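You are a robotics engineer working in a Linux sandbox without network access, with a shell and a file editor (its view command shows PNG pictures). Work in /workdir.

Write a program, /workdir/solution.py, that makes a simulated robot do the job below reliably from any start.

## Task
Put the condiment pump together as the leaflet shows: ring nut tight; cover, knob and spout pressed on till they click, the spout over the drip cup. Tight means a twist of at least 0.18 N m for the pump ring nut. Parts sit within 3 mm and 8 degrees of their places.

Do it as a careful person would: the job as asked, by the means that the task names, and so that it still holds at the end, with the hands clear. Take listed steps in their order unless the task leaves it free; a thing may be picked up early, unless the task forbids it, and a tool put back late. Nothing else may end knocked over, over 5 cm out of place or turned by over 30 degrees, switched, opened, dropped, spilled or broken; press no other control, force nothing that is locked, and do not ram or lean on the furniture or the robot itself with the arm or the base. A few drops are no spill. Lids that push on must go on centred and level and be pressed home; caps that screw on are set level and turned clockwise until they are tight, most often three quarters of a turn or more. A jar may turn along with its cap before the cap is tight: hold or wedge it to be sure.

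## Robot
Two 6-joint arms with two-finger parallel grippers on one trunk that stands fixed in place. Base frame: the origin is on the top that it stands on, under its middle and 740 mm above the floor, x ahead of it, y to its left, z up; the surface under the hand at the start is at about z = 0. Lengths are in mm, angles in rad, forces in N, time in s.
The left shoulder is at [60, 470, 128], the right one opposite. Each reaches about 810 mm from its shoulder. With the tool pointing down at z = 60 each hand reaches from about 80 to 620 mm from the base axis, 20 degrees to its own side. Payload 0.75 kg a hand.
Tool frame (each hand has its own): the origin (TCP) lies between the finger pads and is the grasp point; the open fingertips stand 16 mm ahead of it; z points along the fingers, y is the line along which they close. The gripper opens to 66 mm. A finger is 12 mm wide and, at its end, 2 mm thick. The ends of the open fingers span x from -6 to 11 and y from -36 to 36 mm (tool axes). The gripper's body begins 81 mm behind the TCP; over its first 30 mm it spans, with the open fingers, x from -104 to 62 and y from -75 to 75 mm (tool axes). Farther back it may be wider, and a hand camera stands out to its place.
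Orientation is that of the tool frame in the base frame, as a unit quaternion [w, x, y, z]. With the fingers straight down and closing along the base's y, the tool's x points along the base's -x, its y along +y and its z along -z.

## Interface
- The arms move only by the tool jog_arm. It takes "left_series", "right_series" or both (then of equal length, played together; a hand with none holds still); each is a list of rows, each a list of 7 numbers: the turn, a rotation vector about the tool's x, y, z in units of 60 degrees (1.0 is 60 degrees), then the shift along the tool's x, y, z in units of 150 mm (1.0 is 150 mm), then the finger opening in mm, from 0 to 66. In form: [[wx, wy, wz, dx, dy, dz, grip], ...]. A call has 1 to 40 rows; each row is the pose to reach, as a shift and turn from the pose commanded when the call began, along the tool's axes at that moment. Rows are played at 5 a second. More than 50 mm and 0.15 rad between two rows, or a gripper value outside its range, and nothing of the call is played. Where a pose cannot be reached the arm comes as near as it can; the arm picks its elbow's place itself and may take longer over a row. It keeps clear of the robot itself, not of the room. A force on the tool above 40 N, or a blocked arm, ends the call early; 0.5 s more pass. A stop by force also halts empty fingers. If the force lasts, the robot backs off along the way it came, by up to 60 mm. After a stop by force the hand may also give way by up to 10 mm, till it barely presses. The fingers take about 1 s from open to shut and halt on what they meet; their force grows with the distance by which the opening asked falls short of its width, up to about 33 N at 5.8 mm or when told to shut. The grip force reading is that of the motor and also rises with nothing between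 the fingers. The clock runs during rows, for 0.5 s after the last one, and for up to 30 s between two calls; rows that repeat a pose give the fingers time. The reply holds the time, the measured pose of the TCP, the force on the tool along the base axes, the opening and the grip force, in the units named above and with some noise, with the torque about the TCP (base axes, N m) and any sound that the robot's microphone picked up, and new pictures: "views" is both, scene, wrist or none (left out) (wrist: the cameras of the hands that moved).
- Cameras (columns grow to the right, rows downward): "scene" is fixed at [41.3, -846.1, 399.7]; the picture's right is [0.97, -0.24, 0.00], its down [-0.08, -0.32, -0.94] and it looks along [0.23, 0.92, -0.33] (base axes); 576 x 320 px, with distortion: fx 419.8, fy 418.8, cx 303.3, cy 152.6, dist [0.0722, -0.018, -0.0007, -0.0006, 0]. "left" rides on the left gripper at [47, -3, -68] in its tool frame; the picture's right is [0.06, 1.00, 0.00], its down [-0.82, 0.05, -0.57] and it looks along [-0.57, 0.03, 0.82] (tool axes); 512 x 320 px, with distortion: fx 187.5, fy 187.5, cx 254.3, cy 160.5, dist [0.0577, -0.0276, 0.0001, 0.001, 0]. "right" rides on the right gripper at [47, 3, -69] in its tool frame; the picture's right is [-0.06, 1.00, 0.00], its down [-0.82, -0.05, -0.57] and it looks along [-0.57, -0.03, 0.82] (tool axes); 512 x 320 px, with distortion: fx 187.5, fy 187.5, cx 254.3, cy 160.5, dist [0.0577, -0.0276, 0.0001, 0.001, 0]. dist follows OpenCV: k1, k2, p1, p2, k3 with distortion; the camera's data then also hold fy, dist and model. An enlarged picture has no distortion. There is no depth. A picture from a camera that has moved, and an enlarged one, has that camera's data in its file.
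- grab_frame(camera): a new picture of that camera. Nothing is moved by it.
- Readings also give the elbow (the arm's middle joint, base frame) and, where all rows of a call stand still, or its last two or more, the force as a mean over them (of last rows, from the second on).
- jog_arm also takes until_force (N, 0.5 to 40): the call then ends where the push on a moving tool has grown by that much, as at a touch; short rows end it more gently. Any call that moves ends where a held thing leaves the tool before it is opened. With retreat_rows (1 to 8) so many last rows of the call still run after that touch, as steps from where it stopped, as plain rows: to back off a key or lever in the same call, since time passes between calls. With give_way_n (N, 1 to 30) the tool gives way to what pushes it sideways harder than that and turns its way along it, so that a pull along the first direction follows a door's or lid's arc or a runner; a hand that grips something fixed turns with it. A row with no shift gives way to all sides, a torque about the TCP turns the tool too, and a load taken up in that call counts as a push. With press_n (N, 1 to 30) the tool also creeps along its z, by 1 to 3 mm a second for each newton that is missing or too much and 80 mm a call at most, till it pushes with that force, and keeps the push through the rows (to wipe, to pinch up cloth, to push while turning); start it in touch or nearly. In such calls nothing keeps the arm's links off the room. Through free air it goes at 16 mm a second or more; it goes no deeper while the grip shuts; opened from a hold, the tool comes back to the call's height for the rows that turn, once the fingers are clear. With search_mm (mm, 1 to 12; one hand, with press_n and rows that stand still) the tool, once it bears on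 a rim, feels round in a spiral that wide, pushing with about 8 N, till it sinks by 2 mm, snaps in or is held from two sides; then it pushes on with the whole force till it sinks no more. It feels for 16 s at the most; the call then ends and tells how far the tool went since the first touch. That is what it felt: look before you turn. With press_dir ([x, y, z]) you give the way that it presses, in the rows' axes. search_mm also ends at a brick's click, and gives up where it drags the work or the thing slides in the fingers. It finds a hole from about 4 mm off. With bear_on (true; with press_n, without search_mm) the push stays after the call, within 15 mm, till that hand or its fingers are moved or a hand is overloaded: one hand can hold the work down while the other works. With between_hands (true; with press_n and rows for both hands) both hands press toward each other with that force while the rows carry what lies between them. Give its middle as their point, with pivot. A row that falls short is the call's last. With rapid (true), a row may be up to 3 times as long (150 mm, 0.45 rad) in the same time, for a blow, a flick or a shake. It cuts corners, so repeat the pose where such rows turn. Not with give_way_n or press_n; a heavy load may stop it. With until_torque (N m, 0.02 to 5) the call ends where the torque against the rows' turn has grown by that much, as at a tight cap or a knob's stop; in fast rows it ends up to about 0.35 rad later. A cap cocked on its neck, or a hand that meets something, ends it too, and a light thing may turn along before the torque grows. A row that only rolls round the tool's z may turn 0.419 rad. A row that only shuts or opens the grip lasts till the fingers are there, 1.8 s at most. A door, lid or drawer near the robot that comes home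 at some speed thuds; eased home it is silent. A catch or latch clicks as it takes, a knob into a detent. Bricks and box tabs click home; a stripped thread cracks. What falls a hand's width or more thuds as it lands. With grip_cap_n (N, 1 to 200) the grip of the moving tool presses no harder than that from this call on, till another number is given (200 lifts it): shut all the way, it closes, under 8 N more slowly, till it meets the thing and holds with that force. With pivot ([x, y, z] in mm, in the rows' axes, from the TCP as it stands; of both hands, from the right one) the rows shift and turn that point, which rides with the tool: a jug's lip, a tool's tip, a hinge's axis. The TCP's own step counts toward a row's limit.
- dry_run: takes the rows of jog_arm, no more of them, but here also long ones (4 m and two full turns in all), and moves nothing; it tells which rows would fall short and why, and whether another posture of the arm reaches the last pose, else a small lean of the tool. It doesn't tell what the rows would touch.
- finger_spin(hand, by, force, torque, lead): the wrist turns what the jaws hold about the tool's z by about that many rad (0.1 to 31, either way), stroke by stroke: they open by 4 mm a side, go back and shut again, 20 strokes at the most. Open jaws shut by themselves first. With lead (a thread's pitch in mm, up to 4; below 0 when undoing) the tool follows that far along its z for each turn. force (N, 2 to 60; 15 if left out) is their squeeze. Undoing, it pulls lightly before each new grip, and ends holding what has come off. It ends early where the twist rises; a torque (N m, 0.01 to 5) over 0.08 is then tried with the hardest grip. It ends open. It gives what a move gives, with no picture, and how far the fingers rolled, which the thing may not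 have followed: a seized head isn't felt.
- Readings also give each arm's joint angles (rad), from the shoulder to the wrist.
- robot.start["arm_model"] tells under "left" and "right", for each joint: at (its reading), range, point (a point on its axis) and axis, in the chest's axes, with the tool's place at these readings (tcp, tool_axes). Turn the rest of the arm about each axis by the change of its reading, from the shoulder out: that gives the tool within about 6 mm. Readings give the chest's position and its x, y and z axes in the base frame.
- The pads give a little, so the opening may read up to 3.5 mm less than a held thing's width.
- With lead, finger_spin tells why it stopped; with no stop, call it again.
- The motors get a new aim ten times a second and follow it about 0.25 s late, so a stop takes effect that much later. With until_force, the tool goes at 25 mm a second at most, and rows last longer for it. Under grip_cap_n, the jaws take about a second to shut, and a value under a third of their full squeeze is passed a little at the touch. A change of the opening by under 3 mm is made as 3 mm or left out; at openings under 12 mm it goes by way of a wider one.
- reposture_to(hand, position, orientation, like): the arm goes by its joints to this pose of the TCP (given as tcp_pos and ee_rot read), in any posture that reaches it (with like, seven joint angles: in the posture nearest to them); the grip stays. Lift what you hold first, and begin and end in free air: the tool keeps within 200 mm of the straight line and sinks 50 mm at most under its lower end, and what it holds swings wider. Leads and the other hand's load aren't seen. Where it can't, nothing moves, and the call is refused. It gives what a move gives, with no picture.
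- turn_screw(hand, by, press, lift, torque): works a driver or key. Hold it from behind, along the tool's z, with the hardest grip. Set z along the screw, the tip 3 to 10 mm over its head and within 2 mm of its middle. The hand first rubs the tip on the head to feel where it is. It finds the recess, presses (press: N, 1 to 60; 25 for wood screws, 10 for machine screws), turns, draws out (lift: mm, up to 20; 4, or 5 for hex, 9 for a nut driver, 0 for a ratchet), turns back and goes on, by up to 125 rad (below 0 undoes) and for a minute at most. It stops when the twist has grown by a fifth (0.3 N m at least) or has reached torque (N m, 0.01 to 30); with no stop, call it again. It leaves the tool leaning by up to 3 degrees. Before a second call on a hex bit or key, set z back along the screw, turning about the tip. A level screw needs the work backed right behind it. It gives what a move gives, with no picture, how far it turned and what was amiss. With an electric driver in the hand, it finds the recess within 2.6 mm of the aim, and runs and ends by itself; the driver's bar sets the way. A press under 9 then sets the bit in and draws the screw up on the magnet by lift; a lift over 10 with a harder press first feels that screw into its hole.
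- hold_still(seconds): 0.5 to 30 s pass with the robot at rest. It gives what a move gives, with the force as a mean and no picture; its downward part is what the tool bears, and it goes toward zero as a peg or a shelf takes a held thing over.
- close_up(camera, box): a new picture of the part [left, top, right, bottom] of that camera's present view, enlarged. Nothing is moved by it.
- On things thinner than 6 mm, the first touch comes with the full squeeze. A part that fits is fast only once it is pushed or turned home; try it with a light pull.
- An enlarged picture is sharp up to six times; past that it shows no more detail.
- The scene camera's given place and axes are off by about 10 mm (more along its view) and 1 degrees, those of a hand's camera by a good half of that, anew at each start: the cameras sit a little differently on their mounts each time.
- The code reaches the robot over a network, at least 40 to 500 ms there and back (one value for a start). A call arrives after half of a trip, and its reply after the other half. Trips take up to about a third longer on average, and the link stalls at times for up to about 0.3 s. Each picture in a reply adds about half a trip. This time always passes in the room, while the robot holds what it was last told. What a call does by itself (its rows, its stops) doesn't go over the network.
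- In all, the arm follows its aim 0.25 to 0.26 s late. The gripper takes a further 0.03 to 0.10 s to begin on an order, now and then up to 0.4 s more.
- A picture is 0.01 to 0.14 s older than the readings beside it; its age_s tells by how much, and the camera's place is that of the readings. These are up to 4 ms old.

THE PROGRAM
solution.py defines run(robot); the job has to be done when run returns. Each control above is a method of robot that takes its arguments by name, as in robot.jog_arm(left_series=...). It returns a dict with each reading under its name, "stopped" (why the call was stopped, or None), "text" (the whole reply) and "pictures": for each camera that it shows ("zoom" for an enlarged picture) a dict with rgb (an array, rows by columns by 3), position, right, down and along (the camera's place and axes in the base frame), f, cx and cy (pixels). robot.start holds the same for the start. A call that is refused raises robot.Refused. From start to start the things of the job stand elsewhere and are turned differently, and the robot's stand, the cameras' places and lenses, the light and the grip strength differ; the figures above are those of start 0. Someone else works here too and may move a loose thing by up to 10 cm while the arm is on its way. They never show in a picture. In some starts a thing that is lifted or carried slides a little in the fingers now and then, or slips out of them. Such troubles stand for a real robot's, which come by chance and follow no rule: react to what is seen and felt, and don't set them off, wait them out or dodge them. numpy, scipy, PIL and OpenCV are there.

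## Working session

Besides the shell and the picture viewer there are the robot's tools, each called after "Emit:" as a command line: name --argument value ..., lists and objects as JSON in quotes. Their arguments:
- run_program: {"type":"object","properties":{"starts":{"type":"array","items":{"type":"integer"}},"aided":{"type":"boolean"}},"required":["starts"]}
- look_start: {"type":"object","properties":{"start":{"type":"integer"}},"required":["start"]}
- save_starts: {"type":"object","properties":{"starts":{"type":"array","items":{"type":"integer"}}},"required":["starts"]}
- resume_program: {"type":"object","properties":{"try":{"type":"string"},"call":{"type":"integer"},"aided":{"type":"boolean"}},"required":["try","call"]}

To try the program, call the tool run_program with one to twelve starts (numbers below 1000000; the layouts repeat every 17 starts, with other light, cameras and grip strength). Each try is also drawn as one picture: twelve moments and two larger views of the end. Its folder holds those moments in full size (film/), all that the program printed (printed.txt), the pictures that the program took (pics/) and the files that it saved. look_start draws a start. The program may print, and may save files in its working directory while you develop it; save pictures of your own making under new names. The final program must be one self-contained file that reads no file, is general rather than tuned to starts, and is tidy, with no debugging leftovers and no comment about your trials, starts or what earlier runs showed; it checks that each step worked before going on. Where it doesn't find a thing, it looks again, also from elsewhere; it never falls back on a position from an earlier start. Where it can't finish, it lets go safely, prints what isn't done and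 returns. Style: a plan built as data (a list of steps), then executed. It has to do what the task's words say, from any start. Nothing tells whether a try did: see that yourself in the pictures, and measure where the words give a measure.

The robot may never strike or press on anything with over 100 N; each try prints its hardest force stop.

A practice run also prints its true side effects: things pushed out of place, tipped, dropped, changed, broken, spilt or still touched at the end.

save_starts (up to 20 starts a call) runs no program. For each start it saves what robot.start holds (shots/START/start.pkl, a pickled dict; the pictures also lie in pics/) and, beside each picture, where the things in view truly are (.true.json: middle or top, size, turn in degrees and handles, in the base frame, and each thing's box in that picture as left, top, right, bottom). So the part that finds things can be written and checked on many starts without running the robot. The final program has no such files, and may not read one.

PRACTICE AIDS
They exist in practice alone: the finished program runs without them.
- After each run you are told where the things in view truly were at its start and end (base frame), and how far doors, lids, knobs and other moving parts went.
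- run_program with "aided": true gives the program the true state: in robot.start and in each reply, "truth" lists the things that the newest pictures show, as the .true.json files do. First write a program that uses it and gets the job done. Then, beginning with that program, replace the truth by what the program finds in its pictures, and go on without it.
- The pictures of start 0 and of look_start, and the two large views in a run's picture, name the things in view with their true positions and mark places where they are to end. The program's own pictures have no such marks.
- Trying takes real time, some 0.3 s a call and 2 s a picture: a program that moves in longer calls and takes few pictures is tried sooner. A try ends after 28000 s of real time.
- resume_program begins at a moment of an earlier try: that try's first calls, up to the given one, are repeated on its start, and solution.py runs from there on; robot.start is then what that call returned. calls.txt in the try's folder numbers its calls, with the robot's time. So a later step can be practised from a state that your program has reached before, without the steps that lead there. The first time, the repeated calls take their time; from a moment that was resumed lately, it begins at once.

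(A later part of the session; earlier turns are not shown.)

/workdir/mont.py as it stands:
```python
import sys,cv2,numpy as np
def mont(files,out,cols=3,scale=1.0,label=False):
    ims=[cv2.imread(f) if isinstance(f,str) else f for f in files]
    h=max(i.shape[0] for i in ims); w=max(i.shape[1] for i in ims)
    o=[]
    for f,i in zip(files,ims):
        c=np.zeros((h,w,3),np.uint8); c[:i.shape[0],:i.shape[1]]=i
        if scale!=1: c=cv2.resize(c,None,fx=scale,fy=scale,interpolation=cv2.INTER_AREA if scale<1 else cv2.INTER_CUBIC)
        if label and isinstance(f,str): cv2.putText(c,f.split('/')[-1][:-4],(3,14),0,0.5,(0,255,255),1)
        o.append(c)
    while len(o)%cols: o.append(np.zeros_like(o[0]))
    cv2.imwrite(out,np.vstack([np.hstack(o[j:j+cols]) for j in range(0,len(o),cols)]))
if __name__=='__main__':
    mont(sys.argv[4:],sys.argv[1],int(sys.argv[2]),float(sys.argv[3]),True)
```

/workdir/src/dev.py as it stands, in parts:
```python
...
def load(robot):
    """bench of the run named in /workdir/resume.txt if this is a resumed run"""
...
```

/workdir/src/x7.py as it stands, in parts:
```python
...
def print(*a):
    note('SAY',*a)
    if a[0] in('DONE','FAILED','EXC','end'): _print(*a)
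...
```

```bash
cd /workdir && grep -n "^def \|^class \|^[A-Z_]* = \|    def " solution.py | sed -n 1,260p
```

```text
20:DEG = np.pi / 180
22:EXACT = np.zeros((6, 6))
23:NO_POINTS = np.zeros((0, 3))
26:class Trouble(Exception):
30:class FellShort(Trouble):
36:def pose(shift=(0, 0, 0), turn=(0, 0, 0)):
43:def turned(axis, angle):
47:def twisted(twist):
51:def twist_of(frame):
55:def moved(frame, points):
59:def raised(frame, height):
63:def backed(tool, distance):
67:def unit(vectors):
71:def wrapped(angle):
75:def heading(vector):
79:def angle_between(a, b):
83:def adjoint(frame):
91:def spread(shift, height, tilt, yaw):
96:def steps_along(start, end, step, least=2, most=40):
101:def circle(radius, height, count):
107:def stacked(pairs):
114:class Solid:
117:    def edges(self, eye, step):
120:    def inside(self, points):
123:    def surface(self):
127:class Lathe(Solid):
131:    def __init__(self, profile, at=(0, 0), blunt=()):
139:    def inside(self, points):
145:    def edges(self, eye, step):
160:    def surface(self):
165:def line(start, end, step):
170:class Lines(Solid):
171:    def __init__(self, segments):
174:    def edges(self, eye, step):
178:class Plate(Lines):
182:    def __init__(self, size, heights, at=(0, 0), rim=np.inf):
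190:    def inside(self, points):
195:    def surface(self):
201:class Arch(Solid):
204:    def __init__(self, radius, start, top, reach, end, bend):
213:    def inside(self, points):
219:    def edges(self, eye, step):
228:class Sphere(Solid):
229:    def __init__(self, radius):
232:    def edges(self, eye, step):
240:class Block:
243:    def __init__(self, corners):
247:    def distance(self, points):
250:    def hides(self, eye, points, margin):
258:def box(xs, ys, zs):
264:WIDE_OPEN = 66.0
265:FINGER = (box((-2, 9), (0, 2), (16,)) + box((-21, 19), (1, 24), (-35,))
267:FINGERS = {side: Block(np.multiply(FINGER, (1, side, 1))) for side in (1, -1)}
268:FINGER_EDGES = np.array([[(8.3, 2.2, 14.5), (14.1, 14.8, -14.6)], [(7.2, 0, 15.4), (-0.3, -0.1, 15.1)],
270:PALM = [Block(box((-40, 18), (-79, 79), (-119, -77))), Block(box((0, 66), (-22, 22), (-112, -75))),
274:def hand_blocks(gap):
280:def hand_surface(gap=WIDE_OPEN, step=25):
285:def clearance(tool, gap, points):
291:def peg(radius, top, at):
295:def ring(inner, outer, foot, top, at=(0, 0)):
299:TRAY_FLOOR = 4
300:TRAY = Plate((329.5, 278.5), (1.5, 10.5), rim=4)
302:JAR_BASE = Plate((200, 130), (2.3, 11), (35, 0))
303:CUP_RING = (99.8, 0)
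304:NIPPLE = (44, 0)
306:SOLIDS = {
332:def sample(image, pixels):
337:def camera_pose(data):
343:def colour_cast(data):
350:class Picture:
354:    def __init__(self, data, cast):
362:    def project(self, points):
372:    def shows(self, points, border=3):
376:    def normals(self, points, tangents):
381:    def smooth(self):
385:    def gradients(self):
389:    def faint(self):
394:    def strength(dx, dy, nx, ny):
399:    def nearest_edges(self, pixels, normals, gate):
412:    def edge_map(self, slack):
425:    def support(self, points, tangents, slack):
438:RAY = np.r_[np.arange(0.8, 8, 0.9), np.arange(8, 150, 2.5)]
441:def unhidden(solids, eye, points):
446:def outline(solids, eye, step):
454:class Match:
463:def edge_slopes(picture, view, points, tangents):
472:def refine(picture, view, points, tangents, covariance, twist, gates):
487:def likely_twists(picture, view, points, tangents, covariance, width):
507:def match(picture, view, visible, covariance):
528:class Belief:
532:    def __init__(self):
537:    def reset(self, slot, covariance, kept=0.0):
543:    def update(self, slopes, information, pull):
552:class Frame:
555:    def __init__(self, belief, parent=None, local=np.eye(4), covariance=EXACT):
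560:    def put(self, parent, local, covariance):
564:    def loosen(self, covariance):
567:    def correct(self, error):
571:    def pose(self):
575:    def slopes(self):
581:    def slopes_from(self, other):
584:    def doubt(self, other):
589:    def observe(self, other, slope, change, deviation):
594:    def attach(self, parent, axes=np.eye(4)):
604:LINKS = ((Z, 0), (Y, 305.85), (Y, 300.02), (X, 0), (Y, 0), (X, 199.8))
605:LIMITS = np.array([(-2.9, 2.9), (-3.0, -0.22), (0.3, 2.8), (-2.95, 2.95), (0.3, 2.12), (-2.95, 2.95)])
606:INWARD = 1.32
607:STIFFNESS = np.array([78, 250, 280, 56, 100, 12]) * 1000
608:PLAY = np.array([3, 3, 6, 2.5, 2.5, 2.2]) / 1000
609:PLAY_BY_LOAD = np.array([0, 1, 0, 0, 0, 0]) / 1000
610:DROOP = np.array([0, 1.9, 2.4, 0, 0, 0]) / 1000
611:SCATTER = np.array([1.8, 2, 3, 2.5, 3, 2.5]) / 1000
612:DOWN = turned(Y, np.pi)
613:FULL_SQUEEZE = 200
614:CATCH_SOUNDS = {"snap": 1, "click": 1, "pop": -1}
617:def link_poses(joints):
626:def joint_twists(joints):
632:def weight_torques(joints):
640:def own_room(joints):
649:def solve_joints(tool):
660:class Linkage(Frame):
663:    def __init__(self, belief, shoulder):
672:    def set_joints(self, joints):
676:    def correct(self, error):
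683:    def slopes(self):
691:class Friction:
694:    def __init__(self):
698:    def forget_bias(self):
703:    def slopes(joints, sides):
706:    def lead(self, joints, sides=0):
710:    def learn(self, joints, sides, lead, travel):
719:class Arm:
723:    def __init__(self, robot, belief, side, catches):
741:    def restart(self):
747:    def joints(self):
750:    def reading(self, reply):
755:    def feel(self, reading):
763:    def read(self, reply):
767:    def picture(self, data):
771:    def joints_for(self, tool):
780:    def slack(self, joints):
784:    def tool_at(self, joints):
788:    def lead(self, joints, sides=0):
792:    def series(self, commands):
800:    def may_reach(self, tool):
812:    def command(self, commands):
833:    def follow(self, path, speed=30, free=True):
851:    def line(self, tool, speed=10, free=True):
858:    def push(self, force, point, tool=None):
866:    def relax(self):
869:    def grip(self, opening, squeeze=FULL_SQUEEZE):
874:def eased(start, goal, speed):
887:class Thing(Frame):
888:    def __init__(self, belief, name, solids):
896:    def cloud(self):
900:    def centre(self):
904:    def carrier(self):
908:    def hides(self, eye, points):
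919:POLE = np.vstack([circle(75 if height < 100 else 50, height, 24)[0] for height in range(0, 700, 15)])
920:ARM_FOOT = np.vstack([circle(105 if height < 30 else 70, height, 36)[0] for height in range(0, 140, 12)])
921:LEAFLET = np.array([(0.33 * z, y, z) for y in range(-230, 231, 10) for z in range(0, 281, 10)])
922:UNKNOWN_HEIGHT = 130
924:FINEST = spread(0.1, 0.1, 0.12, 0.15)
927:def outward(arm, point):
931:class Bench:
937:    def __init__(self, robot):
947:    def known(self):
950:    def letdowns(self, thing, point):
954:    def floor(self, points):
966:    def far_edge(self):
969:    def fixtures(self):
976:    def obstacles(self, *leaving_out):
980:    def arm_cloud(arm, joints):
985:    def hand_room(self, tool, gap, obstacles):
992:    def overhead(self, arm, joints):
1004:    def route(self, arm, goal, caution=0):
1010:        def room(joints):
1019:        def clear(path, wanted):
1037:    def travel(self, arm, goal):
1052:    def vantage(self, arm, target, azimuth, elevation, distance, obstacles=None, rises=range(-2, 5)):
1068:    def visit(self, arm, point, turn=0, elevation=58, distance=290):
1073:    def park(self, arm):
1076:    def photograph(self, arm, points=None, margin=12):
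1091:    def in_sight(self, arm, points, leaving_out=None):
1102:    def visible_outline(self, arm, picture, thing, view):
1109:    def compare(self, arm, picture, thing, outline_of=None):
1115:    def accept(self, arm, thing, found, floor):
1120:    def register(self, arm, picture, thing, coarseness=1):
1132:    def calibrate_fingers(self, arm):
1144:def tray_mask(picture, tray):
1150:def ground_grid(middle, reach, step):
1155:def find_tray(bench, arm, tray):
1182:def calibrate(bench, arm, tray):
1197:KEYED = ("jar", "cover", "spout")
1198:TONES = {"cup": "red", "collar": "red", "nut": "dark", "knob": "dark", "ball": "pale"}
1199:STOCK = (("cover", "barrel", "spring", "ball"), ("plunger", "cup", "nut", "knob", "collar", "spout"))
1202:def yaws(step):
1206:def resting(thing, turn):
1213:class Rest:
1220:def rests(thing, fallen):
1237:def scan(arm, picture, thing, poses, places, step, count):
1253:def has_tone(picture, thing, points):
1263:def vacant(bench, thing, places):
1276:def candidates(bench, arm, picture, thing, aim, reach, fallen):
1296:def suppose(thing, guess, lean):
1304:def credit(bench, arm, picture, thing, seen):
1315:def spot(bench, arm, picture, thing, aim, reach, fallen):
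1328:def examine(bench, arm, thing, fallen):
1337:def search(bench, arm, things, aims, fallen=False):
1362:def sweep(bench, arm):
1370:def free_arms(bench, point):
1375:def find_again(bench, thing):
1393:def nipple_support(arm, picture, cover):
1403:def revisit(bench, thing):
1429:def settle(bench, thing):
1437:def survey(bench):
1462:class Grip:
1477:    def opening(self):
1481:    def point(self):
1484:    def grasp(self, tilt, yaw):
1490:TIPS = (3.5, 0, 12.5)
1491:GRIPS = {
1503:HANDLES = {
1511:FINGERTIP = (3.5, 0, 16)
1512:ASTRIDE_THE_NECK = Grip(50, 17.5, FINGERTIP)
1513:TILTS = range(-170, 181, 10)
1518:class Station:
1526:class Hold:
1533:def suppleness(arm, tools):
1545:def ease(bench, arm, thing, station, grip, grasp):
1564:def holds(bench, thing, station, grips, tilts=TILTS):
1579:def ranked(options):
1583:def best_of(options):
1587:def joint_merit(*merits):
1591:def direct_hold(takings, leavings):
1597:def random_turns(count):
1601:def spins(thing):
1608:def best_spin(bench, thing, hold, station, turns):
1616:SEIZING = np.diag(np.square([0.7, 1.5, 0.7, 1.5 * DEG, 1.2 * DEG, 1.5 * DEG]))
1617:SLIDING = np.diag(np.square([1, 0.07, 1, 0.1 * DEG, 2 * DEG, 0.1 * DEG]))
1620:def loosen(thing, covariance):
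1628:def miss(actual, meant):
1634:def sight(bench, arm, thing):
1638:def expect(bench, arm, thing):
1644:def approach(bench, thing, hold):
1658:def seize(bench, thing, hold):
1665:def hold_is_on(hold):
1669:def take_along(bench, thing, hold):
1679:def pick_up(bench, thing, hold, lift=LIFT):
1689:def let_go(arm):
1699:def upright_turns(thing, station):
1705:def put_down(bench, arm, station):
1721:def free_stations(bench, thing, rest=np.eye(4)):
1732:def set_aside(bench, arm):
1744:class Relay:
1751:def best_relay(bench, thing, takings, leavings):
1763:class Meeting:
1771:def room_between(thing, giving, grip, grasp):
1784:def best_meeting(bench, thing, givings, leavings):
1806:def hand_over(bench, meeting):
```

```bash
cd /workdir && sed -n 1830,2313p solution.py
```

```text
@dataclass(frozen=True)
class Step:
    """A part goes through gates to its seat on a base; the hand lets go so far above that seat."""
    action: callable
    part: str
    gates: tuple
    base: str
    seat: tuple
    drop: float = 0


HOVER = 14
EASY = 6
GROPING = np.vstack([np.zeros((3, 3)), circle(1.3, 0, 5)[0], circle(2.6, 0, 8)[0]])


class Fitting:
    """The work on one step, with an arm that works and one that watches."""

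    def __init__(self, bench, step):
        self.bench, self.step = bench, step
        self.part, self.base, self.jar = (bench.things[name] for name in (step.part, step.base, "jar"))
        self.mates = [bench.things[name] for name in dict.fromkeys(gate.mate for gate in step.gates)]
        self.arm, self.placed, self.catches_before = bench.arms[0], False, len(bench.catches)
        self.watching_turns = cycle((0, 45, 0, -45))

    @property
    def watcher(self):
        return self.arm.other

    def upright(self, point):
        """The part's pose when its foot is at a point."""
        result = self.jar.pose.copy()
        result[:3, 3] = point
        return result

    @property
    def seat(self):
        return self.upright(moved(self.base.pose, self.step.seat))

    def entry(self, gate):
        return self.upright(moved(self.bench.things[gate.mate].pose, gate.point) - Z * gate.height)

    @property
    def hover(self):
        return raised(self.entry(self.step.gates[0]), HOVER)

    @property
    def mouth(self):
        return moved(self.mates[0].pose, self.step.gates[0].point)

    @property
    def station(self):
        end = raised(self.seat, self.step.drop)
        return Station(end, self.bench.obstacles(self.part), max(self.hover[2, 3] - end[2, 3], 30))

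    @property
    def engaged(self):
        """Whether the part is in its gates or right over them."""
        aside, above, _ = miss(self.part.pose, self.hover)
        return aside < 6 and above < 8

    @property
    def sounded(self):
        """Whether a catch has been heard since the part was brought."""
        return len(self.bench.catches) > self.catches_before

    @property
    def clicked(self):
        return sum(self.bench.catches) > self.bench.catches_due

    def tool_for(self, part_pose):
        return part_pose @ inv(self.part.local)

    def move(self, part_pose, speed=10, free=True):
        self.arm.line(self.tool_for(part_pose), speed, free)

    def look(self, slip=0.2, wary=False):
        """Let both cameras see the part and its mates; gives the things that were seen.

        A wary look ends where the watcher, which sees a tilt better, finds the part out of place.
        """
        if self.arm.held:
            loosen(self.part, slip ** 2 * SLIDING)
        points = np.vstack([mate.cloud for mate in self.mates])
        near = (points[:, 2] > self.mouth[2] - 30) & (norm(points - self.mouth, axis=1) < 65)
        seen = set()
        for arm in (self.watcher, self.arm):
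            picture = self.bench.photograph(arm, np.vstack([points[near], self.part.cloud]))
            verdicts = {thing: self.bench.register(arm, picture, thing) for thing in (*self.mates, self.part)}
            seen |= {thing for thing, verdict in verdicts.items() if verdict}
            if wary and verdicts[self.part] is False:
                break
        return seen

    def keep_sight(self, slip=0.2):
        """Look, and search more widely for a part that has slid in the fingers."""
        looks = (slip, True), (3, True), (7, True), (10, True), (0.2, False)
        if not any(self.part in self.look(allowance, wary) for allowance, wary in looks):
            raise Trouble(f"the {self.part.name} does not show in the hand")

    def post_watcher(self, tools):
        """Bring the idle arm to where it sees the place from the side; each new try gets another view."""
        bench, watcher = self.bench, self.watcher
        clouds = [bench.arm_cloud(self.arm, joints) for joints in
                  [self.arm.joints, *(self.arm.joints_for(tool) for tool in tools)] if joints is not None]
        watcher.grip(WIDE_OPEN)
        azimuth = outward(watcher, self.mouth) + next(self.watching_turns) * DEG
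        bench.travel(watcher, bench.vantage(watcher, self.mouth + 5 * Z, azimuth, 25 * DEG, 220, np.vstack(clouds)))
        self.check_jar()

    def check_jar(self):
        """See that the jar is where it was, or nearly; else find it anew."""
        for drift in (0.3, 4):
            self.jar.loosen(spread(drift, 0.1 * drift, 0.02 * drift, drift))
            if sight(self.bench, self.watcher, self.jar) is not False:
                return
        self.bench.park(self.arm)
        revisit(self.bench, self.jar)
        raise Trouble("the jar has moved")

    def fetch(self):
        """Take up the part, if need be by way of the other arm."""
        bench, part, grips = self.bench, self.part, GRIPS[self.part.name]
        revisit(bench, part)
        source = Station(part.pose, bench.obstacles(part), max(LIFT, self.station.lift * self.engaged))
        takings = holds(bench, part, source, grips + HANDLES.get(part.name, []))
        leavings = holds(bench, part, self.station, grips)
        if not takings:
            raise Trouble(f"no hand can get at the {part.name}")
        direct = direct_hold(takings, leavings)
        to_beat = direct.merit + 0.7 if direct else 0
        if to_beat < min(EASY, best_of(takings.values()).merit):
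            relay = best_relay(bench, part, takings, leavings) if part.name != "spout" else None
            if relay and relay.merit > to_beat:
                pick_up(bench, part, relay.hold, source.lift)
                put_down(bench, relay.hold.arm, relay.station)
                return self.fetch()
            meeting = best_meeting(bench, part, takings.values(), leavings)
            if meeting and meeting.merit > to_beat:
                pick_up(bench, part, meeting.hold, source.lift)
                return hand_over(bench, meeting)
        if not direct:
            raise Trouble(f"no grasp takes the {part.name} to its place")
        pick_up(bench, part, direct, source.lift)

    def align(self):
        """Choose how the held part is to be turned on its seat; if there is no way, pass it on or put it down."""
        bench, part = self.bench, self.part
        self.arm = next(arm for arm in bench.arms if arm.held)
        merit, spin = best_spin(bench, part, self.arm.hold, self.station, spins(part))
        if merit > 0:
            return part.attach(self.arm.tool, inv(spin))
        leavings = holds(bench, part, self.station, GRIPS[part.name])
        meeting = best_meeting(bench, part, [replace(self.arm.hold, grasp=inv(part.local))], leavings)
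        if meeting:
            hand_over(bench, meeting)
        else:
            set_aside(bench, self.arm)
        raise Trouble(f"the {part.name} had to be taken anew")

    def bring(self):
        """Bring the part to just over its first gate."""
        if not any(arm.held for arm in self.bench.arms):
            self.fetch()
        self.align()
        self.post_watcher([self.tool_for(self.station.pose), self.tool_for(self.hover)])
        self.bench.travel(self.arm, self.arm.joints_for(self.tool_for(self.hover)))
        self.check_jar()
        self.keep_sight(3)
        self.move(raised(self.hover, -HOVER / 2))
        self.keep_sight(0.5)
        self.catches_before = len(self.bench.catches)

    def steer(self, aim, within):
        for _ in range(8):
            aside, above, tilt = miss(self.part.pose, aim)
            if aside < within and abs(above) < 2 and tilt < 1 * DEG:
                return
            self.move(aim)

    def pass_gate(self, gate):
        """Lower the part past a gate; where it lands on the rim, lift it and try anew."""
        for offset in GROPING:
            self.steer(pose(offset + 4 * Z) @ self.entry(gate), 1.0)
            self.move(pose(offset - 6 * Z) @ self.entry(gate), 3, False)
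            self.keep_sight()
            if miss(self.part.pose, self.entry(gate))[1] < -2.5:
                return
        raise Trouble(f"the {self.part.name} does not go past the {gate.mate}")

    def enter(self):
        """Lower the part through its gates to its station."""
        for gate in self.step.gates:
            self.pass_gate(gate)
        for _ in range(3):
            if miss(self.part.pose, self.station.pose)[1] < 1.5:
                return
            self.move(self.station.pose, 5, False)
            self.keep_sight()

    def suppose_seated(self):
        doubt = spread(1, 2.5, 1.5, 3 if self.part.name in KEYED else 0.01)
        self.part.put(self.base, inv(self.base.pose) @ self.seat, doubt)
        self.placed = True

    def release(self):
        self.suppose_seated()
        let_go(self.arm)

    def inspect(self):
        """How far the part is seen to lie and to be turned off its seat."""
        self.suppose_seated()
        if self.part not in self.look() and not self.clicked:
            self.placed = False
            revisit(self.bench, self.part)
        self.part.attach(self.base)
        aside, above, turn = miss(self.part.pose, self.seat)
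        if self.part.name not in KEYED:
            turn = angle_between(self.part.pose[:3, 2], self.seat[:3, 2])
        return max(aside, abs(above)), turn

    def require(self, condition, complaint):
        """Where the condition fails, the part is to be taken off and put on anew."""
        self.placed = condition
        if not condition:
            self.catches_before = len(self.bench.catches)
            raise Trouble(f"the {self.part.name} {complaint}")

    def confirm(self):
        distance, turn = self.inspect()
        self.require(distance < 2.3 and turn < 6 * DEG, "is not on its seat")

    def recover(self):
        """After trouble: see whether the part is still held, and get the hands clear."""
        for arm in self.bench.arms:
            if arm.held:
                arm.grip(0)
                arm.relax()
                if hold_is_on(arm.hold) and not (self.engaged and self.sounded):
                    rise = max(self.hover[2, 3] - self.part.pose[2, 3], 0) * self.engaged
                    arm.line(raised(arm.tool.pose, rise), free=False)
                    continue
                arm.held = None
                if self.engaged:
                    self.suppose_seated()
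                else:
                    self.part.put(None, pose(self.part.centre * (1, 1, 0)), EXACT)
                    self.part.found = False
            if arm.hold and self.bench.hand_room(arm.tool.pose, arm.gap, self.bench.obstacles()) < 12:
                let_go(arm)


# ---------------------------------------------------------------- the kinds of step

def set_in(fit):
    if not fit.placed:
        fit.bring()
        fit.enter()
        fit.release()
    fit.confirm()


RINGS = {"ball": (7, 9.3, 4), "spring": (54, 8.85, 6.9)}


def contrast_in_barrel(fit, arm):
    """Seen from straight above, a part in the barrel shows a bright ring round a dark one; how much brighter it is."""
    bench, (height, *radii) = fit.bench, RINGS[fit.part.name]
    bench.travel(arm, bench.vantage(arm, fit.mouth, outward(arm, fit.mouth) + np.pi, 90 * DEG, 130, NO_POINTS, [0]))
    for _ in range(2):
        arm.line(pose((fit.mouth - arm.camera.pose[:3, 3]) * (1, 1, 0)) @ arm.tool.pose)
        picture = bench.photograph(arm, fit.mouth + circle(19, 0, 12)[0], 4)
        bench.register(arm, picture, fit.base)
    offsets = np.linspace(-0.8, 0.8, 5)
    rings = np.array([[circle(radius + offset, height, 48)[0] for offset in offsets] for radius in radii])
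    pixels = picture.project(moved(inv(arm.camera.pose) @ fit.seat, rings))
    bright, dark = (sample(picture.smooth, band).mean(-1) for band in pixels)
    return np.median(bright.max(0)) / (np.median(dark.min(0)) + 1)


def shows_in_barrel(fit):
    for arm in free_arms(fit.bench, fit.mouth):
        with suppress(Trouble):
            return contrast_in_barrel(fit, arm) > 2.2
    raise Trouble("no camera can look down the barrel")


def drop_in(fit):
    """Let a part fall down the barrel."""
    if not fit.placed:
        fit.bring()
        if fit.station.pose[2, 3] < fit.mouth[2] - 5:
            fit.enter()
        else:
            fit.steer(fit.station.pose, 1.2)
            fit.keep_sight()
            fit.require(miss(fit.part.pose, fit.station.pose)[0] < 3, "is not over the barrel")
        fit.release()
    fit.require(shows_in_barrel(fit), "does not show in the barrel")


def press(arm, point):
    """Press straight down ever harder, until a catch is heard."""
    start, heard = arm.tool.pose, len(arm.catches)
    for force in range(8, 33, 4):
        if len(arm.catches) == heard and norm(arm.reply[arm.side + "_contact_force"]) < 31:
            arm.push(-Z * force, point, raised(start, arm.tool.pose[2, 3] - start[2, 3]))


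def press_cover(bench):
    """Press on the cover with the fingertips, which leave it free to level itself."""
    cover = bench.things["cover"]
    cover.loosen(spread(0.5, 0.5, 0.3, 3))
    options = holds(bench, cover, Station(cover.pose, bench.obstacles(cover), 15), [ASTRIDE_THE_NECK]).values()
    if not options:
        raise Trouble("no hand can press on the cover")
    ways = [norm((cover.pose @ hold.grasp - hold.arm.tool.pose) * (1, 1, 1, 0.01)) for hold in options]
    hold = best_of(replace(hold, merit=hold.merit - way) for hold, way in zip(options, ways))
    approach(bench, cover, hold)
    hold.arm.line(raised(hold.arm.tool.pose, -5), 3, False)
    press(hold.arm, moved(hold.arm.tool.pose, FINGERTIP))
    let_go(hold.arm)


def mend(bench):
    """Press the cover home again where it has popped open."""
    if sum(bench.catches) < bench.catches_due and not any(arm.held for arm in bench.arms):
        press_cover(bench)
        bench.catches += [1] * (bench.catches_due - sum(bench.catches))


def press_on(fit):
    """Press a part on till it clicks; the cover, which bears all the others, has to be fast as well."""
    if not fit.placed:
        fit.bring()
        fit.enter()
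        if fit.part.name != "cover" and not fit.sounded:
            press(fit.arm, fit.part.pose[:3, 3])
        fit.release()
    if not fit.clicked:
        press_cover(fit.bench)
    fit.require(fit.clicked, "did not click")
    turn = fit.inspect()[1]
    fit.require(fit.part.name != "spout" or turn < 6.5 * DEG, "points the wrong way")
    fit.bench.catches_due += 1
    print(f"{fit.part.name}: clicked home")


PITCH = 3
TIGHT = 0.33


def swing(bench, nut):
    """The hold and the grasps of the most upright wide stroke round a nut, clockwise."""
    grip, station = replace(GRIPS[nut.name][0], spare=13), Station(pose(nut.pose[:3, 3]), bench.obstacles(nut), 12)
    options = []
    for arm, tilt, middle in product(bench.arms, (0, 6, 12, 18, 24, 30), (0, -20, 20)):
        grasps = [grip.grasp(tilt, outward(arm, nut.centre) / DEG + middle + yaw) for yaw in range(60, -61, -10)]
        worst = min(ease(bench, arm, nut, station, grip, grasp) for grasp in grasps[::2])
        if worst > 0:
            options.append((Hold(worst - 0.125 * tilt, arm, grip, grasps[0]), grasps))
    if not options:
        raise Trouble("no hand can turn the nut")
    return max(options, key=lambda option: option[0].merit)


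def run_down(fit, grasps):
    """Turn the loose nut through a stroke; the grip is too light to wrench the cover off."""
    start, count = fit.part.pose[:3, 3], len(grasps)
    path = [fit.arm.joints_for(pose(start - Z * 2 * i / count) @ grasp) for i, grasp in enumerate(grasps)]
    fit.arm.follow(path[1:], 12, False)


def tighten(fit):
    """Turn the nut in short steps, pressing down so that the jar stays; whether it got tight."""
    arm, nut = fit.arm, fit.part
    arm.push(-15 * Z, nut.centre)
    twists = [0]
    for _ in range(18):
        fit.move(pose(nut.pose[:3, 3], -Z * 6 * DEG) @ pose(-nut.pose[:3, 3]) @ nut.pose, 20, False)
        if sum(arm.catches) < fit.bench.catches_due:
            return False
        twists.append(arm.reply[arm.side + "_wrist_torque"][2])
        if np.mean(twists[-2:]) > TIGHT:
            print(f"nut: tight at {twists[-1]:.2f} N m")
            return True
    return False


def screw_tight(fit):
    bench, nut = fit.bench, fit.part
    hold, grasps = swing(bench, nut)
    arm = fit.arm = hold.arm
    fit.post_watcher([pose(nut.pose[:3, 3]) @ grasp for grasp in grasps[::3]])
    arm.hold = hold
    arm.grip(hold.grip.opening)
    bench.travel(arm, arm.joints_for(pose(nut.pose[:3, 3] + 12 * Z) @ grasps[0]))
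    fit.check_jar()
    for stroke in range(18):
        if nut not in fit.look():
            raise Trouble("the nut does not show")
        for _ in range(4):
            aside, above, _ = miss(arm.tool.pose, pose(nut.pose[:3, 3]) @ grasps[0])
            if aside > 1 or abs(above) > 2:
                arm.line(pose(nut.pose[:3, 3]) @ grasps[0])
        loose = miss(nut.pose, fit.seat)[1] > 0.6 and stroke < 11
        arm.grip(0, 8 if loose else FULL_SQUEEZE)
        if not hold_is_on(hold):
            raise Trouble("the fingers missed the nut")
        local, start = nut.local, arm.tool.pose
        nut.attach(arm.tool)
        try:
            tight = run_down(fit, grasps) if loose else tighten(fit)
        finally:
            turn = wrapped(heading(start[:3, 1]) - heading(arm.tool.pose[:3, 1]))
            nut.put(fit.base, raised(local, -PITCH * turn / (2 * np.pi)), spread(0.3, 0.3, 0.2, 0.01))
            fit.jar.loosen(spread(2, 0, 0, 3))
        if tight:
            let_go(arm)
            return fit.confirm()
        if sum(bench.catches) < bench.catches_due:
            raise Trouble("the cover has come loose")
        arm.relax()
        arm.grip(hold.grip.opening)
        arm.follow([arm.joints_for(pose(nut.pose[:3, 3]) @ grasp) for grasp in grasps[::-1]], 20)
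    raise Trouble("the nut does not get tight")


# ---------------------------------------------------------------- the plan

TIP, SHOULDER, MOUTH = (0, 0, 90), (0, 0, 79), (0, 0, 115)
PLAN = [
    Step(press_on, "cover", (Gate("jar", (0, 0, 112)),), "jar", (0, 0, 104), drop=1),
    Step(set_in, "barrel", (Gate("cover", (0, 0, 32.2)),), "cover", (0, 0, -72.8), drop=1.5),
    Step(drop_in, "ball", (Gate("barrel", MOUTH),), "barrel", (0, 0, 2.5), drop=112.5),
    Step(drop_in, "spring", (Gate("barrel", MOUTH),), "barrel", (0, 0, 22), drop=73),
    Step(set_in, "plunger", (Gate("barrel", MOUTH),), "barrel", (0, 0, 77), drop=1),
    Step(set_in, "nut", (Gate("plunger", TIP, 21), Gate("plunger", SHOULDER, 21), Gate("barrel", MOUTH)),
         "barrel", (0, 0, 104), drop=0.5),
    Step(screw_tight, "nut", (Gate("plunger", TIP), Gate("cover", (0, 0, 32.2))), "barrel", (0, 0, 95)),
    Step(set_in, "collar", (Gate("plunger", TIP), Gate("plunger", SHOULDER)), "nut", (0, 0, 25), drop=1),
    Step(press_on, "knob", (Gate("plunger", TIP),), "plunger", (0, 0, 79.5), drop=2.5),
    Step(set_in, "cup", (Gate("jar", (*CUP_RING, 18)),), "jar", (*CUP_RING, JAR_FLOOR), drop=0.5),
    Step(press_on, "spout", (Gate("cover", (*NIPPLE, 24.4)),), "cover", (*NIPPLE, COVER_TOP)),
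]
TRIES = 8


def carry_out(bench, step):
    fit = Fitting(bench, step)
    for _ in range(TRIES):
        try:
            mend(bench)
            return step.action(fit)
        except Exception as trouble:
            print(f"{step.part}: {trouble}")
            with suppress(Trouble):
                fit.recover()
    raise Trouble(f"giving up on the {step.part}")


def leave(bench):
    """Put down what is still held, and take the hands away."""
    for arm in sorted(bench.arms, key=lambda arm: not arm.held):
        try:
            if arm.held:
                set_aside(bench, arm)
            bench.park(arm)
        except Exception as trouble:
            print(f"The {arm.side} arm stays where it is: {trouble}")


def run(robot):
    bench, to_do = Bench(robot), list(PLAN)
    try:
        survey(bench)
        while to_do:
            carry_out(bench, to_do[0])
            to_do.pop(0)
        print("The pump is together.")
    except Exception as trouble:
        print(f"Stopped, {trouble}. Not done:", ", ".join(f"{step.action.__name__} {step.part}" for step in to_do))
    leave(bench)
```

```bash
cd /workdir && cat > t25.py <<'EOF'
import sys, json, glob, numpy as np, cv2
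from mont import mont
jars = {1000:(349,-15),1001:(321,-11),1002:(326,29),1003:(318,18),1004:(369,-78),1005:(362,8),1006:(395,-52),1007:(371,-40),1008:(386,-12),1009:(369,29),1010:(322,95),1011:(330,15)}
out=[]
for s,xy in jars.items():
    got=[]
    for f in sorted(glob.glob(f'runs/050_start{s}/pics/*_zoom.json'), key=lambda f:int(f.split('/')[-1].split('_')[0])):
        d=json.load(open(f))
        if d['along'][2]<-0.97 and np.linalg.norm(np.subtract(d['position'][:2],xy))<45 and d['position'][2]<290:
            got.append(f[:-5]+'.png')
    print(s,[g.split('/')[-1] for g in got])
    pick=[got[1],got[-1]] if len(got)>=4 else got[:2]
    for p in pick:
        im=cv2.imread(p); im=cv2.resize(im,(256,160),interpolation=cv2.INTER_AREA)
        cv2.putText(im,f"{s} {p.split('/')[-1][:4]}",(3,14),0,0.5,(0,255,255),1); out.append(im)
mont(out,'v/barrels.png',4)
EOF
rm -f v/barrels.png; python t25.py; cat runs/050_start1004/pics/011_zoom.json
```

```text
1000 ['342_zoom.png', '345_zoom.png', '348_zoom.png', '400_zoom.png', '403_zoom.png', '407_zoom.png', '410_zoom.png', '413_zoom.png', '416_zoom.png', '523_zoom.png', '527_zoom.png', '532_zoom.png', '535_zoom.png', '542_zoom.png']
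1001 ['194_zoom.png', '197_zoom.png', '202_zoom.png', '393_zoom.png', '396_zoom.png', '404_zoom.png', '407_zoom.png', '410_zoom.png', '516_zoom.png', '519_zoom.png', '523_zoom.png', '527_zoom.png', '532_zoom.png', '535_zoom.png', '542_zoom.png', '732_zoom.png', '736_zoom.png', '739_zoom.png', '745_zoom.png']
1002 ['349_zoom.png', '352_zoom.png', '355_zoom.png', '415_zoom.png', '523_zoom.png', '527_zoom.png', '532_zoom.png', '536_zoom.png', '542_zoom.png', '720_zoom.png', '723_zoom.png']
1003 ['202_zoom.png', '206_zoom.png', '209_zoom.png', '213_zoom.png', '220_zoom.png', '222_zoom.png', '225_zoom.png', '227_zoom.png', '229_zoom.png', '231_zoom.png', '233_zoom.png', '235_zoom.png', '353_zoom.png', '356_zoom.png', '359_zoom.png', '366_zoom.png', '368_zoom.png', '401_zoom.png', '404_zoom.png', '410_zoom.png', '413_zoom.png', '420_zoom.png', '422_zoom.png', '510_zoom.png', '513_zoom.png', '517_zoom.png', '523_zoom.png', '530_zoom.png', '533_zoom.png', '536_zoom.png', '542_zoom.png', '705_zoom.png', '708_zoom.png', '711_zoom.png', '717_zoom.png']
1004 ['188_zoom.png', '191_zoom.png', '202_zoom.png', '284_zoom.png', '287_zoom.png', '330_zoom.png', '333_zoom.png', '336_zoom.png', '388_zoom.png', '391_zoom.png', '395_zoom.png', '398_zoom.png', '504_zoom.png', '508_zoom.png', '512_zoom.png', '516_zoom.png', '519_zoom.png', '525_zoom.png', '691_zoom.png', '694_zoom.png', '697_zoom.png', '700_zoom.png', '706_zoom.png']
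1005 ['352_zoom.png', '355_zoom.png', '358_zoom.png', '789_zoom.png', '793_zoom.png']
1006 ['354_zoom.png', '357_zoom.png', '360_zoom.png', '537_zoom.png', '543_zoom.png', '548_zoom.png', '551_zoom.png', '557_zoom.png', '786_zoom.png', '789_zoom.png']
1007 ['206_zoom.png', '209_zoom.png', '215_zoom.png', '218_zoom.png', '221_zoom.png', '348_zoom.png', '351_zoom.png', '354_zoom.png', '402_zoom.png', '405_zoom.png', '411_zoom.png', '414_zoom.png', '517_zoom.png', '521_zoom.png', '525_zoom.png', '530_zoom.png', '534_zoom.png', '537_zoom.png', '540_zoom.png', '543_zoom.png', '549_zoom.png', '784_zoom.png', '788_zoom.png', '791_zoom.png', '797_zoom.png']
1008 ['444_zoom.png', '447_zoom.png', '451_zoom.png', '454_zoom.png', '561_zoom.png', '566_zoom.png', '571_zoom.png', '580_zoom.png', '583_zoom.png', '589_zoom.png', '846_zoom.png', '849_zoom.png']
1009 ['372_zoom.png', '375_zoom.png', '378_zoom.png', '427_zoom.png', '430_zoom.png', '435_zoom.png', '438_zoom.png', '535_zoom.png', '544_zoom.png', '548_zoom.png', '552_zoom.png', '555_zoom.png', '558_zoom.png', '561_zoom.png', '568_zoom.png', '786_zoom.png', '789_zoom.png']
1010 ['370_zoom.png', '373_zoom.png', '377_zoom.png', '427_zoom.png', '431_zoom.png', '434_zoom.png', '437_zoom.png', '726_zoom.png', '730_zoom.png', '733_zoom.png']
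1011 ['340_zoom.png', '343_zoom.png', '347_zoom.png', '392_zoom.png', '395_zoom.png', '400_zoom.png', '403_zoom.png', '406_zoom.png', '511_zoom.png', '515_zoom.png', '522_zoom.png', '527_zoom.png', '530_zoom.png', '533_zoom.png', '536_zoom.png', '542_zoom.png', '741_zoom.png', '744_zoom.png', '747_zoom.png']
{"position": [219.6, 215.4, 296.7], "right": [-0.5513, 0.8343, -0.0052], "down": [0.6197, 0.4136, 0.667], "along": [0.5586, 0.3645, -0.745], "f": 457.7, "cx": 267.6, "cy": 289.0, "age_s": 0.105}
```

```bash
cd /workdir && cat > t25.py <<'EOF'
import sys, json, glob, numpy as np, cv2
from mont import mont
jars = {1000:(349,-15),1001:(321,-11),1002:(326,29),1003:(318,18),1004:(369,-78),1005:(362,8),1006:(395,-52),1007:(371,-40),1008:(386,-12),1009:(369,29),1010:(322,95),1011:(330,15)}
out=[]
for s,xy in jars.items():
    got=[]
    for f in sorted(glob.glob(f'runs/050_start{s}/pics/*_zoom.json'), key=lambda f:int(f.split('/')[-1].split('_')[0])):
        d=json.load(open(f))
        if d['f']>900 and np.linalg.norm(np.subtract(d['position'][:2],xy))<45 and 255<d['position'][2]<305:
            got.append(f[:-5]+'.png')
    print(s,[g.split('/')[-1][:3] for g in got])
    pick=[got[1],got[3]] if len(got)>=4 else got[:2]
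    for p in pick:
        im=cv2.imread(p); im=cv2.resize(im,(300,188),interpolation=cv2.INTER_AREA)
        cv2.putText(im,f"{s} {p.split('/')[-1][:3]}",(3,14),0,0.5,(0,255,255),1); out.append(im)
mont(out,'v/barrels.png',4)
EOF
rm -f v/barrels.png; python t25.py
```

```text
1000 []
1001 []
1002 []
1003 []
1004 []
1005 []
1006 []
1007 []
1008 []
1009 []
1010 []
1011 []Traceback (most recent call last):
  File "/workdir/t25.py", line 16, in <module>
    mont(out,'v/barrels.png',4)
    ~~~~^^^^^^^^^^^^^^^^^^^^^^^
  File "/workdir/mont.py", line 4, in mont
    h=max(i.shape[0] for i in ims); w=max(i.shape[1] for i in ims)
ValueError: max() iterable argument is empty
```

```bash
cd /workdir && python - <<'EOF'
import json,glob,numpy as np
for s,xy in ((1004,(369,-78)),):
    for f in sorted(glob.glob(f'runs/050_start{s}/pics/*_zoom.json'), key=lambda f:int(f.split('/')[-1].split('_')[0])):
        d=json.load(open(f)); n=int(f.split('/')[-1].split('_')[0])
        if 300<n<470: print(n,d['position'],d['along'],d['f'])
EOF
```

```text
303 [134.8, 265.1, 167.4] [0.0807, -0.7765, -0.6249] 1132.9
309 [161.7, 143.9, 138.7] [0.1045, 0.0832, -0.9911] 766.6
311 [148.5, 139.8, 117.7] [0.0997, 0.0897, -0.991] 651.0
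313 [139.3, 137.1, 98.4] [0.098, 0.0867, -0.9914] 539.1
315 [138.4, 137.0, 98.6] [0.0989, 0.0832, -0.9916] 539.1
317 [138.6, 137.2, 98.3] [0.1025, 0.0858, -0.9911] 539.1
321 [141.1, 134.3, 151.4] [0.1177, 0.0861, -0.9893] 534.7
324 [251.5, -233.9, 238.8] [0.6238, 0.7594, -0.1847] 519.4
328 [251.3, -234.0, 238.9] [0.6243, 0.7595, -0.1826] 519.4
329 [251.3, -234.0, 238.9] [0.6243, 0.7595, -0.1825] 798.4
330 [365.9, -68.0, 255.6] [0.0151, 0.0207, -0.9997] 597.0
332 [251.3, -234.1, 239.1] [0.6244, 0.7595, -0.1823] 869.9
333 [366.0, -67.4, 247.9] [0.0168, 0.0109, -0.9998] 553.8
335 [251.4, -234.1, 239.2] [0.6244, 0.7595, -0.1822] 937.7
336 [365.8, -66.7, 241.6] [0.0145, 0.0115, -0.9999] 525.2
349 [367.7, -71.8, 291.1] [-0.2107, -0.1564, -0.965] 854.8
351 [367.4, -71.5, 291.3] [-0.2078, -0.1542, -0.966] 861.8
354 [373.8, 345.1, 207.0] [0.2897, -0.6056, -0.7412] 901.4
357 [307.1, 245.4, 203.9] [0.7178, 0.0855, -0.6911] 885.3
362 [441.3, 277.5, 159.3] [-0.0834, 0.0095, -0.9965] 667.8
364 [430.4, 265.3, 138.0] [-0.0948, 0.0209, -0.9953] 594.6
366 [421.1, 255.0, 120.9] [-0.0948, 0.0208, -0.9953] 535.7
368 [421.0, 255.0, 121.1] [-0.0944, 0.0208, -0.9954] 535.2
370 [420.6, 254.9, 121.6] [-0.096, 0.0172, -0.9953] 543.0
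372 [420.6, 255.0, 121.7] [-0.0963, 0.0181, -0.9952] 544.6
374 [420.7, 254.9, 121.7] [-0.0965, 0.0191, -0.9952] 540.2
378 [424.8, 253.9, 171.9] [-0.1031, 0.0203, -0.9945] 544.6
382 [251.8, -234.8, 238.7] [0.6318, 0.7525, -0.1863] 511.5
386 [251.5, -235.0, 238.6] [0.6317, 0.7528, -0.1853] 514.0
387 [251.5, -235.0, 238.6] [0.6317, 0.7528, -0.1852] 561.0
388 [370.2, -63.3, 271.5] [-0.0177, -0.0244, -0.9995] 549.2
390 [251.4, -235.1, 238.6] [0.6317, 0.7529, -0.1848] 595.0
391 [370.6, -62.2, 263.5] [-0.0181, -0.0537, -0.9984] 516.5
394 [251.2, -235.3, 238.9] [0.6319, 0.7529, -0.1839] 633.0
395 [370.2, -61.7, 256.4] [-0.0199, -0.0489, -0.9986] 520.2
397 [251.2, -235.3, 238.9] [0.6319, 0.753, -0.1835] 722.0
398 [368.7, -61.9, 242.1] [-0.0195, -0.0507, -0.9986] 503.7
411 [367.4, -71.3, 292.4] [-0.2042, -0.1555, -0.9665] 869.8
413 [367.0, -71.4, 291.8] [-0.2079, -0.1566, -0.9655] 861.8
416 [275.5, -270.3, 230.5] [0.7115, -0.0909, -0.6967] 811.4
419 [344.7, -370.3, 232.7] [0.2982, 0.6194, -0.7261] 818.5
423 [307.9, -310.3, 176.8] [0.7205, 0.3831, -0.5779] 525.1
425 [314.6, -307.9, 153.7] [0.7223, 0.3751, -0.581] 445.4
427 [315.0, -307.3, 153.7] [0.7206, 0.3798, -0.58] 443.4
429 [322.1, -302.4, 134.5] [0.72, 0.3845, -0.5777] 370.0
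431 [322.3, -303.1, 134.1] [0.7206, 0.3814, -0.5789] 369.8
433 [322.3, -302.9, 134.2] [0.7206, 0.3817, -0.5788] 371.7
437 [323.9, -302.3, 182.7] [0.716, 0.3722, -0.5906] 370.2
441 [257.9, 127.2, 252.9] [0.5114, -0.8349, -0.2034] 487.4
444 [258.2, 126.7, 254.0] [0.5121, -0.8353, -0.2003] 494.6
445 [258.2, 126.7, 254.0] [0.5121, -0.8353, -0.2002] 479.5
446 [332.3, -133.7, 292.2] [0.4481, 0.6761, -0.5849] 313.9
448 [258.3, 126.7, 254.2] [0.5123, -0.8354, -0.1994] 504.1
449 [335.7, -134.1, 283.2] [0.4393, 0.6729, -0.5952] 327.8
457 [258.6, 126.8, 254.9] [0.5128, -0.8357, -0.1966] 555.4
458 [334.6, -134.8, 269.6] [0.4379, 0.6787, -0.5897] 334.7
460 [258.7, 126.8, 255.0] [0.513, -0.8357, -0.196] 676.5
461 [334.3, -135.9, 238.5] [0.4345, 0.6833, -0.5867] 370.2
466 [258.8, 126.9, 255.2] [0.5132, -0.8357, -0.1954] 674.9
467 [327.8, -150.6, 279.9] [0.4355, 0.6796, -0.5903] 525.1
```

```bash
cd /workdir && sed -i "s/d\['f'\]>900/d['f']>780/; s/<45 and 255<d\['position'\]\[2\]<305/<22 and 270<d['position'][2]<310/" t25.py && rm -f v/barrels.png && python t25.py
```

```text
1000 ['360', '362', '428', '430']
1001 ['355', '357', '422', '424']
1002 []
1003 []
1004 ['349', '351', '411', '413']
1005 ['365', '367', '425', '427']
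1006 ['373', '375', '437', '439']
1007 []
1008 []
1009 ['387', '389', '446', '448', '795']
1010 ['387', '389', '446', '448']
1011 []
```

View /workdir/v/barrels.png

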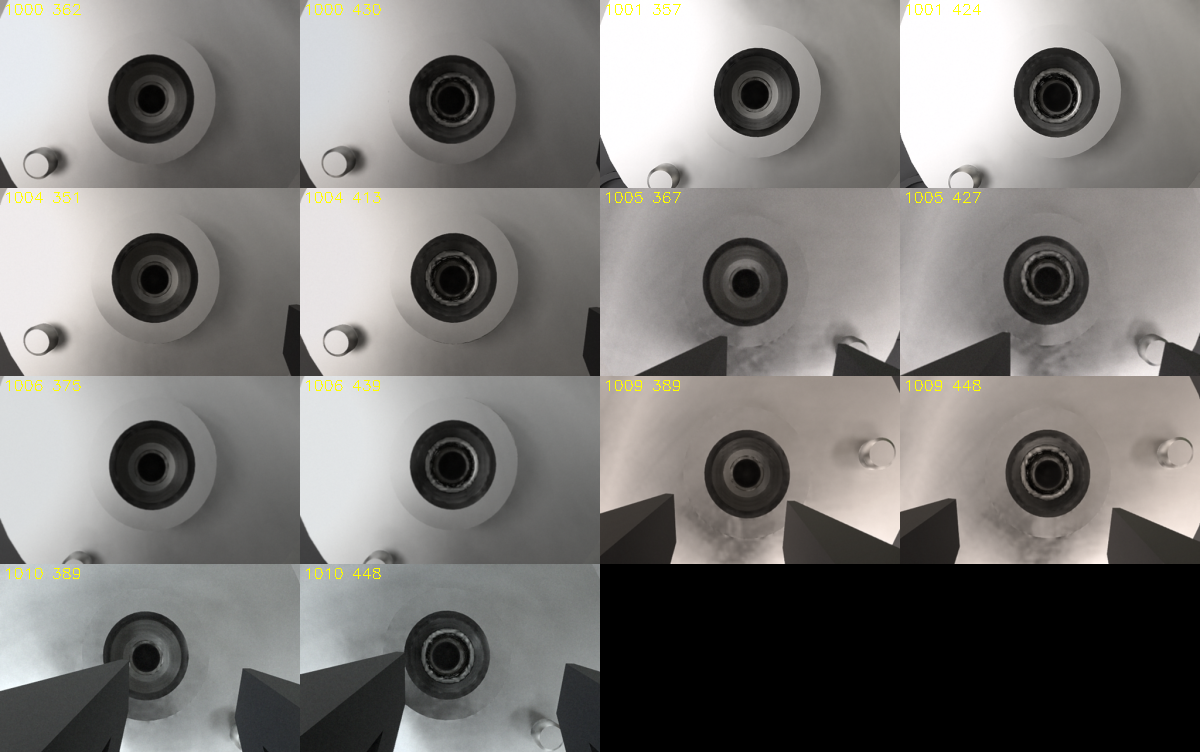

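View /workdir/runs/050_start1011/film.png

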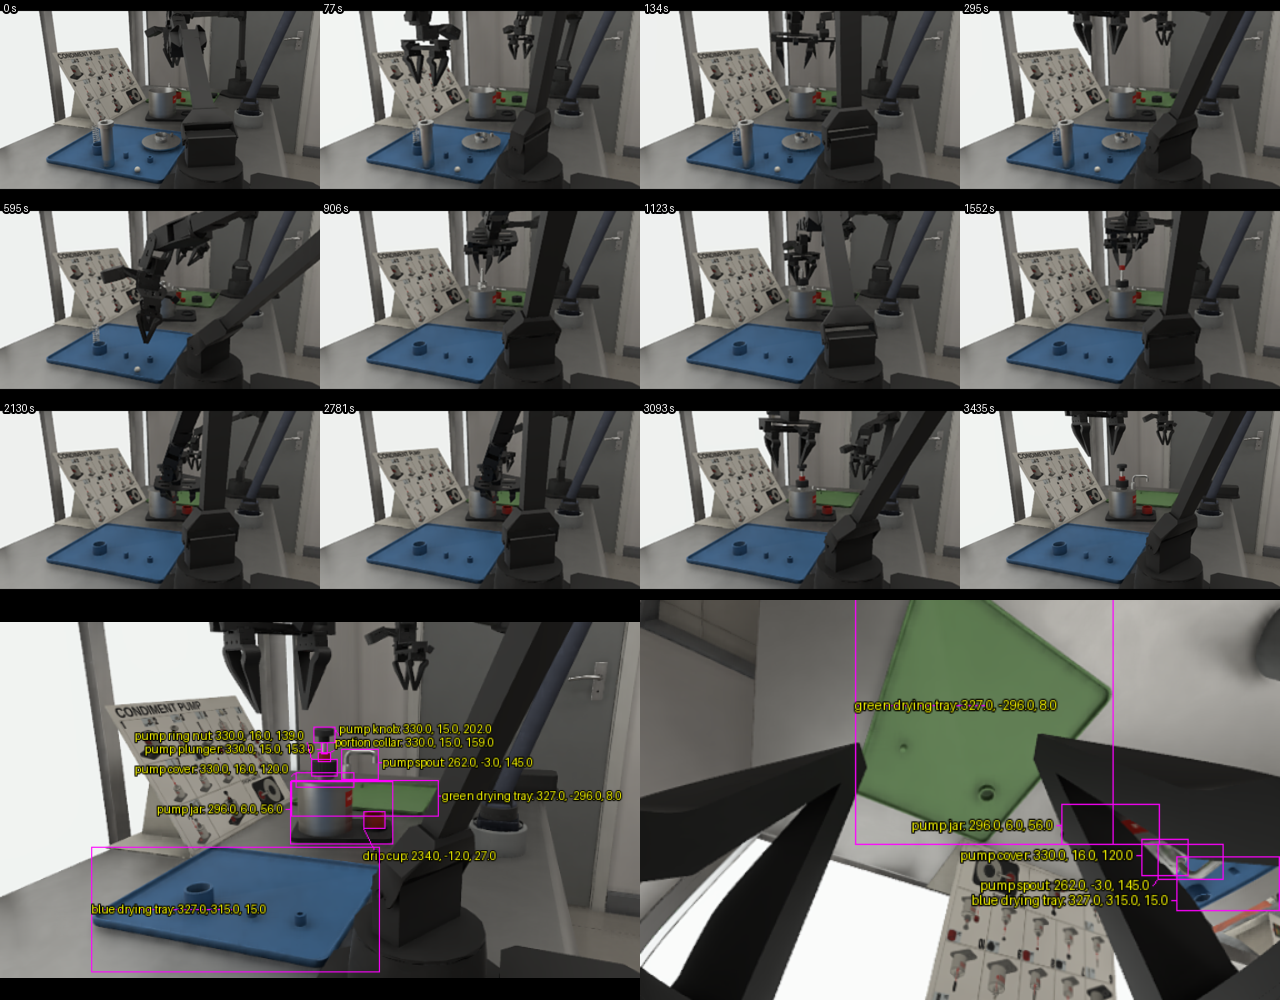

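```bash
cd /workdir && cat > t26.py <<'EOF'
import sys, json, glob, numpy as np, cv2
from mont import mont
cups = eval(sys.argv[2])
out=[]
for s,xy in cups.items():
    p=np.array([*xy,30.]); best=None
    fs=sorted(glob.glob(f'runs/{sys.argv[1]}_start{s}/pics/*_zoom.json'), key=lambda f:int(f.split('/')[-1].split('_')[0]))
    n=lambda f:int(f.split('/')[-1].split('_')[0])
    cands=[]
    for f in fs:
        if n(f)<0.8*n(fs[-1]): continue
        d=json.load(open(f)); v=p-d['position']; z=v@d['along']
        if z<30: continue
        u,w=d['cx']+d['f']*(v@d['right'])/z, d['cy']+d['f']*(v@d['down'])/z
        im=cv2.imread(f[:-5]+'.png'); r=int(48*d['f']/z)
        if 0<u<im.shape[1] and 0<w<im.shape[0]:
            pad=cv2.copyMakeBorder(im,r,r,r,r,cv2.BORDER_CONSTANT)
            c=cv2.resize(pad[int(w):int(w)+2*r,int(u):int(u)+2*r],(200,200),interpolation=cv2.INTER_AREA).astype(int)
            red=((c[...,2]>1.6*c[...,1])&(c[...,2]>30)).mean()
            if red>0.06: cands.append((n(f),c.astype(np.uint8)))
    for k,c in cands[-2:]:
        c=np.clip(255*(c/255.)**0.7,0,255).astype(np.uint8).copy()
        cv2.putText(c,f"{s} {k}",(3,14),0,0.5,(0,255,255),1); out.append(c)
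mont(out,'v/cups.png',6)
EOF
rm -f v/cups.png; python t26.py 050 "{1000:(256,22),1001:(222,0),1002:(237,74),1003:(227,59),1004:(282,-28),1005:(264,23),1006:(296,-42),1007:(273,-57),1008:(299,39),1009:(284,-23),1010:(227,63),1011:(234,-12)}"
```

```text
(no output)
```

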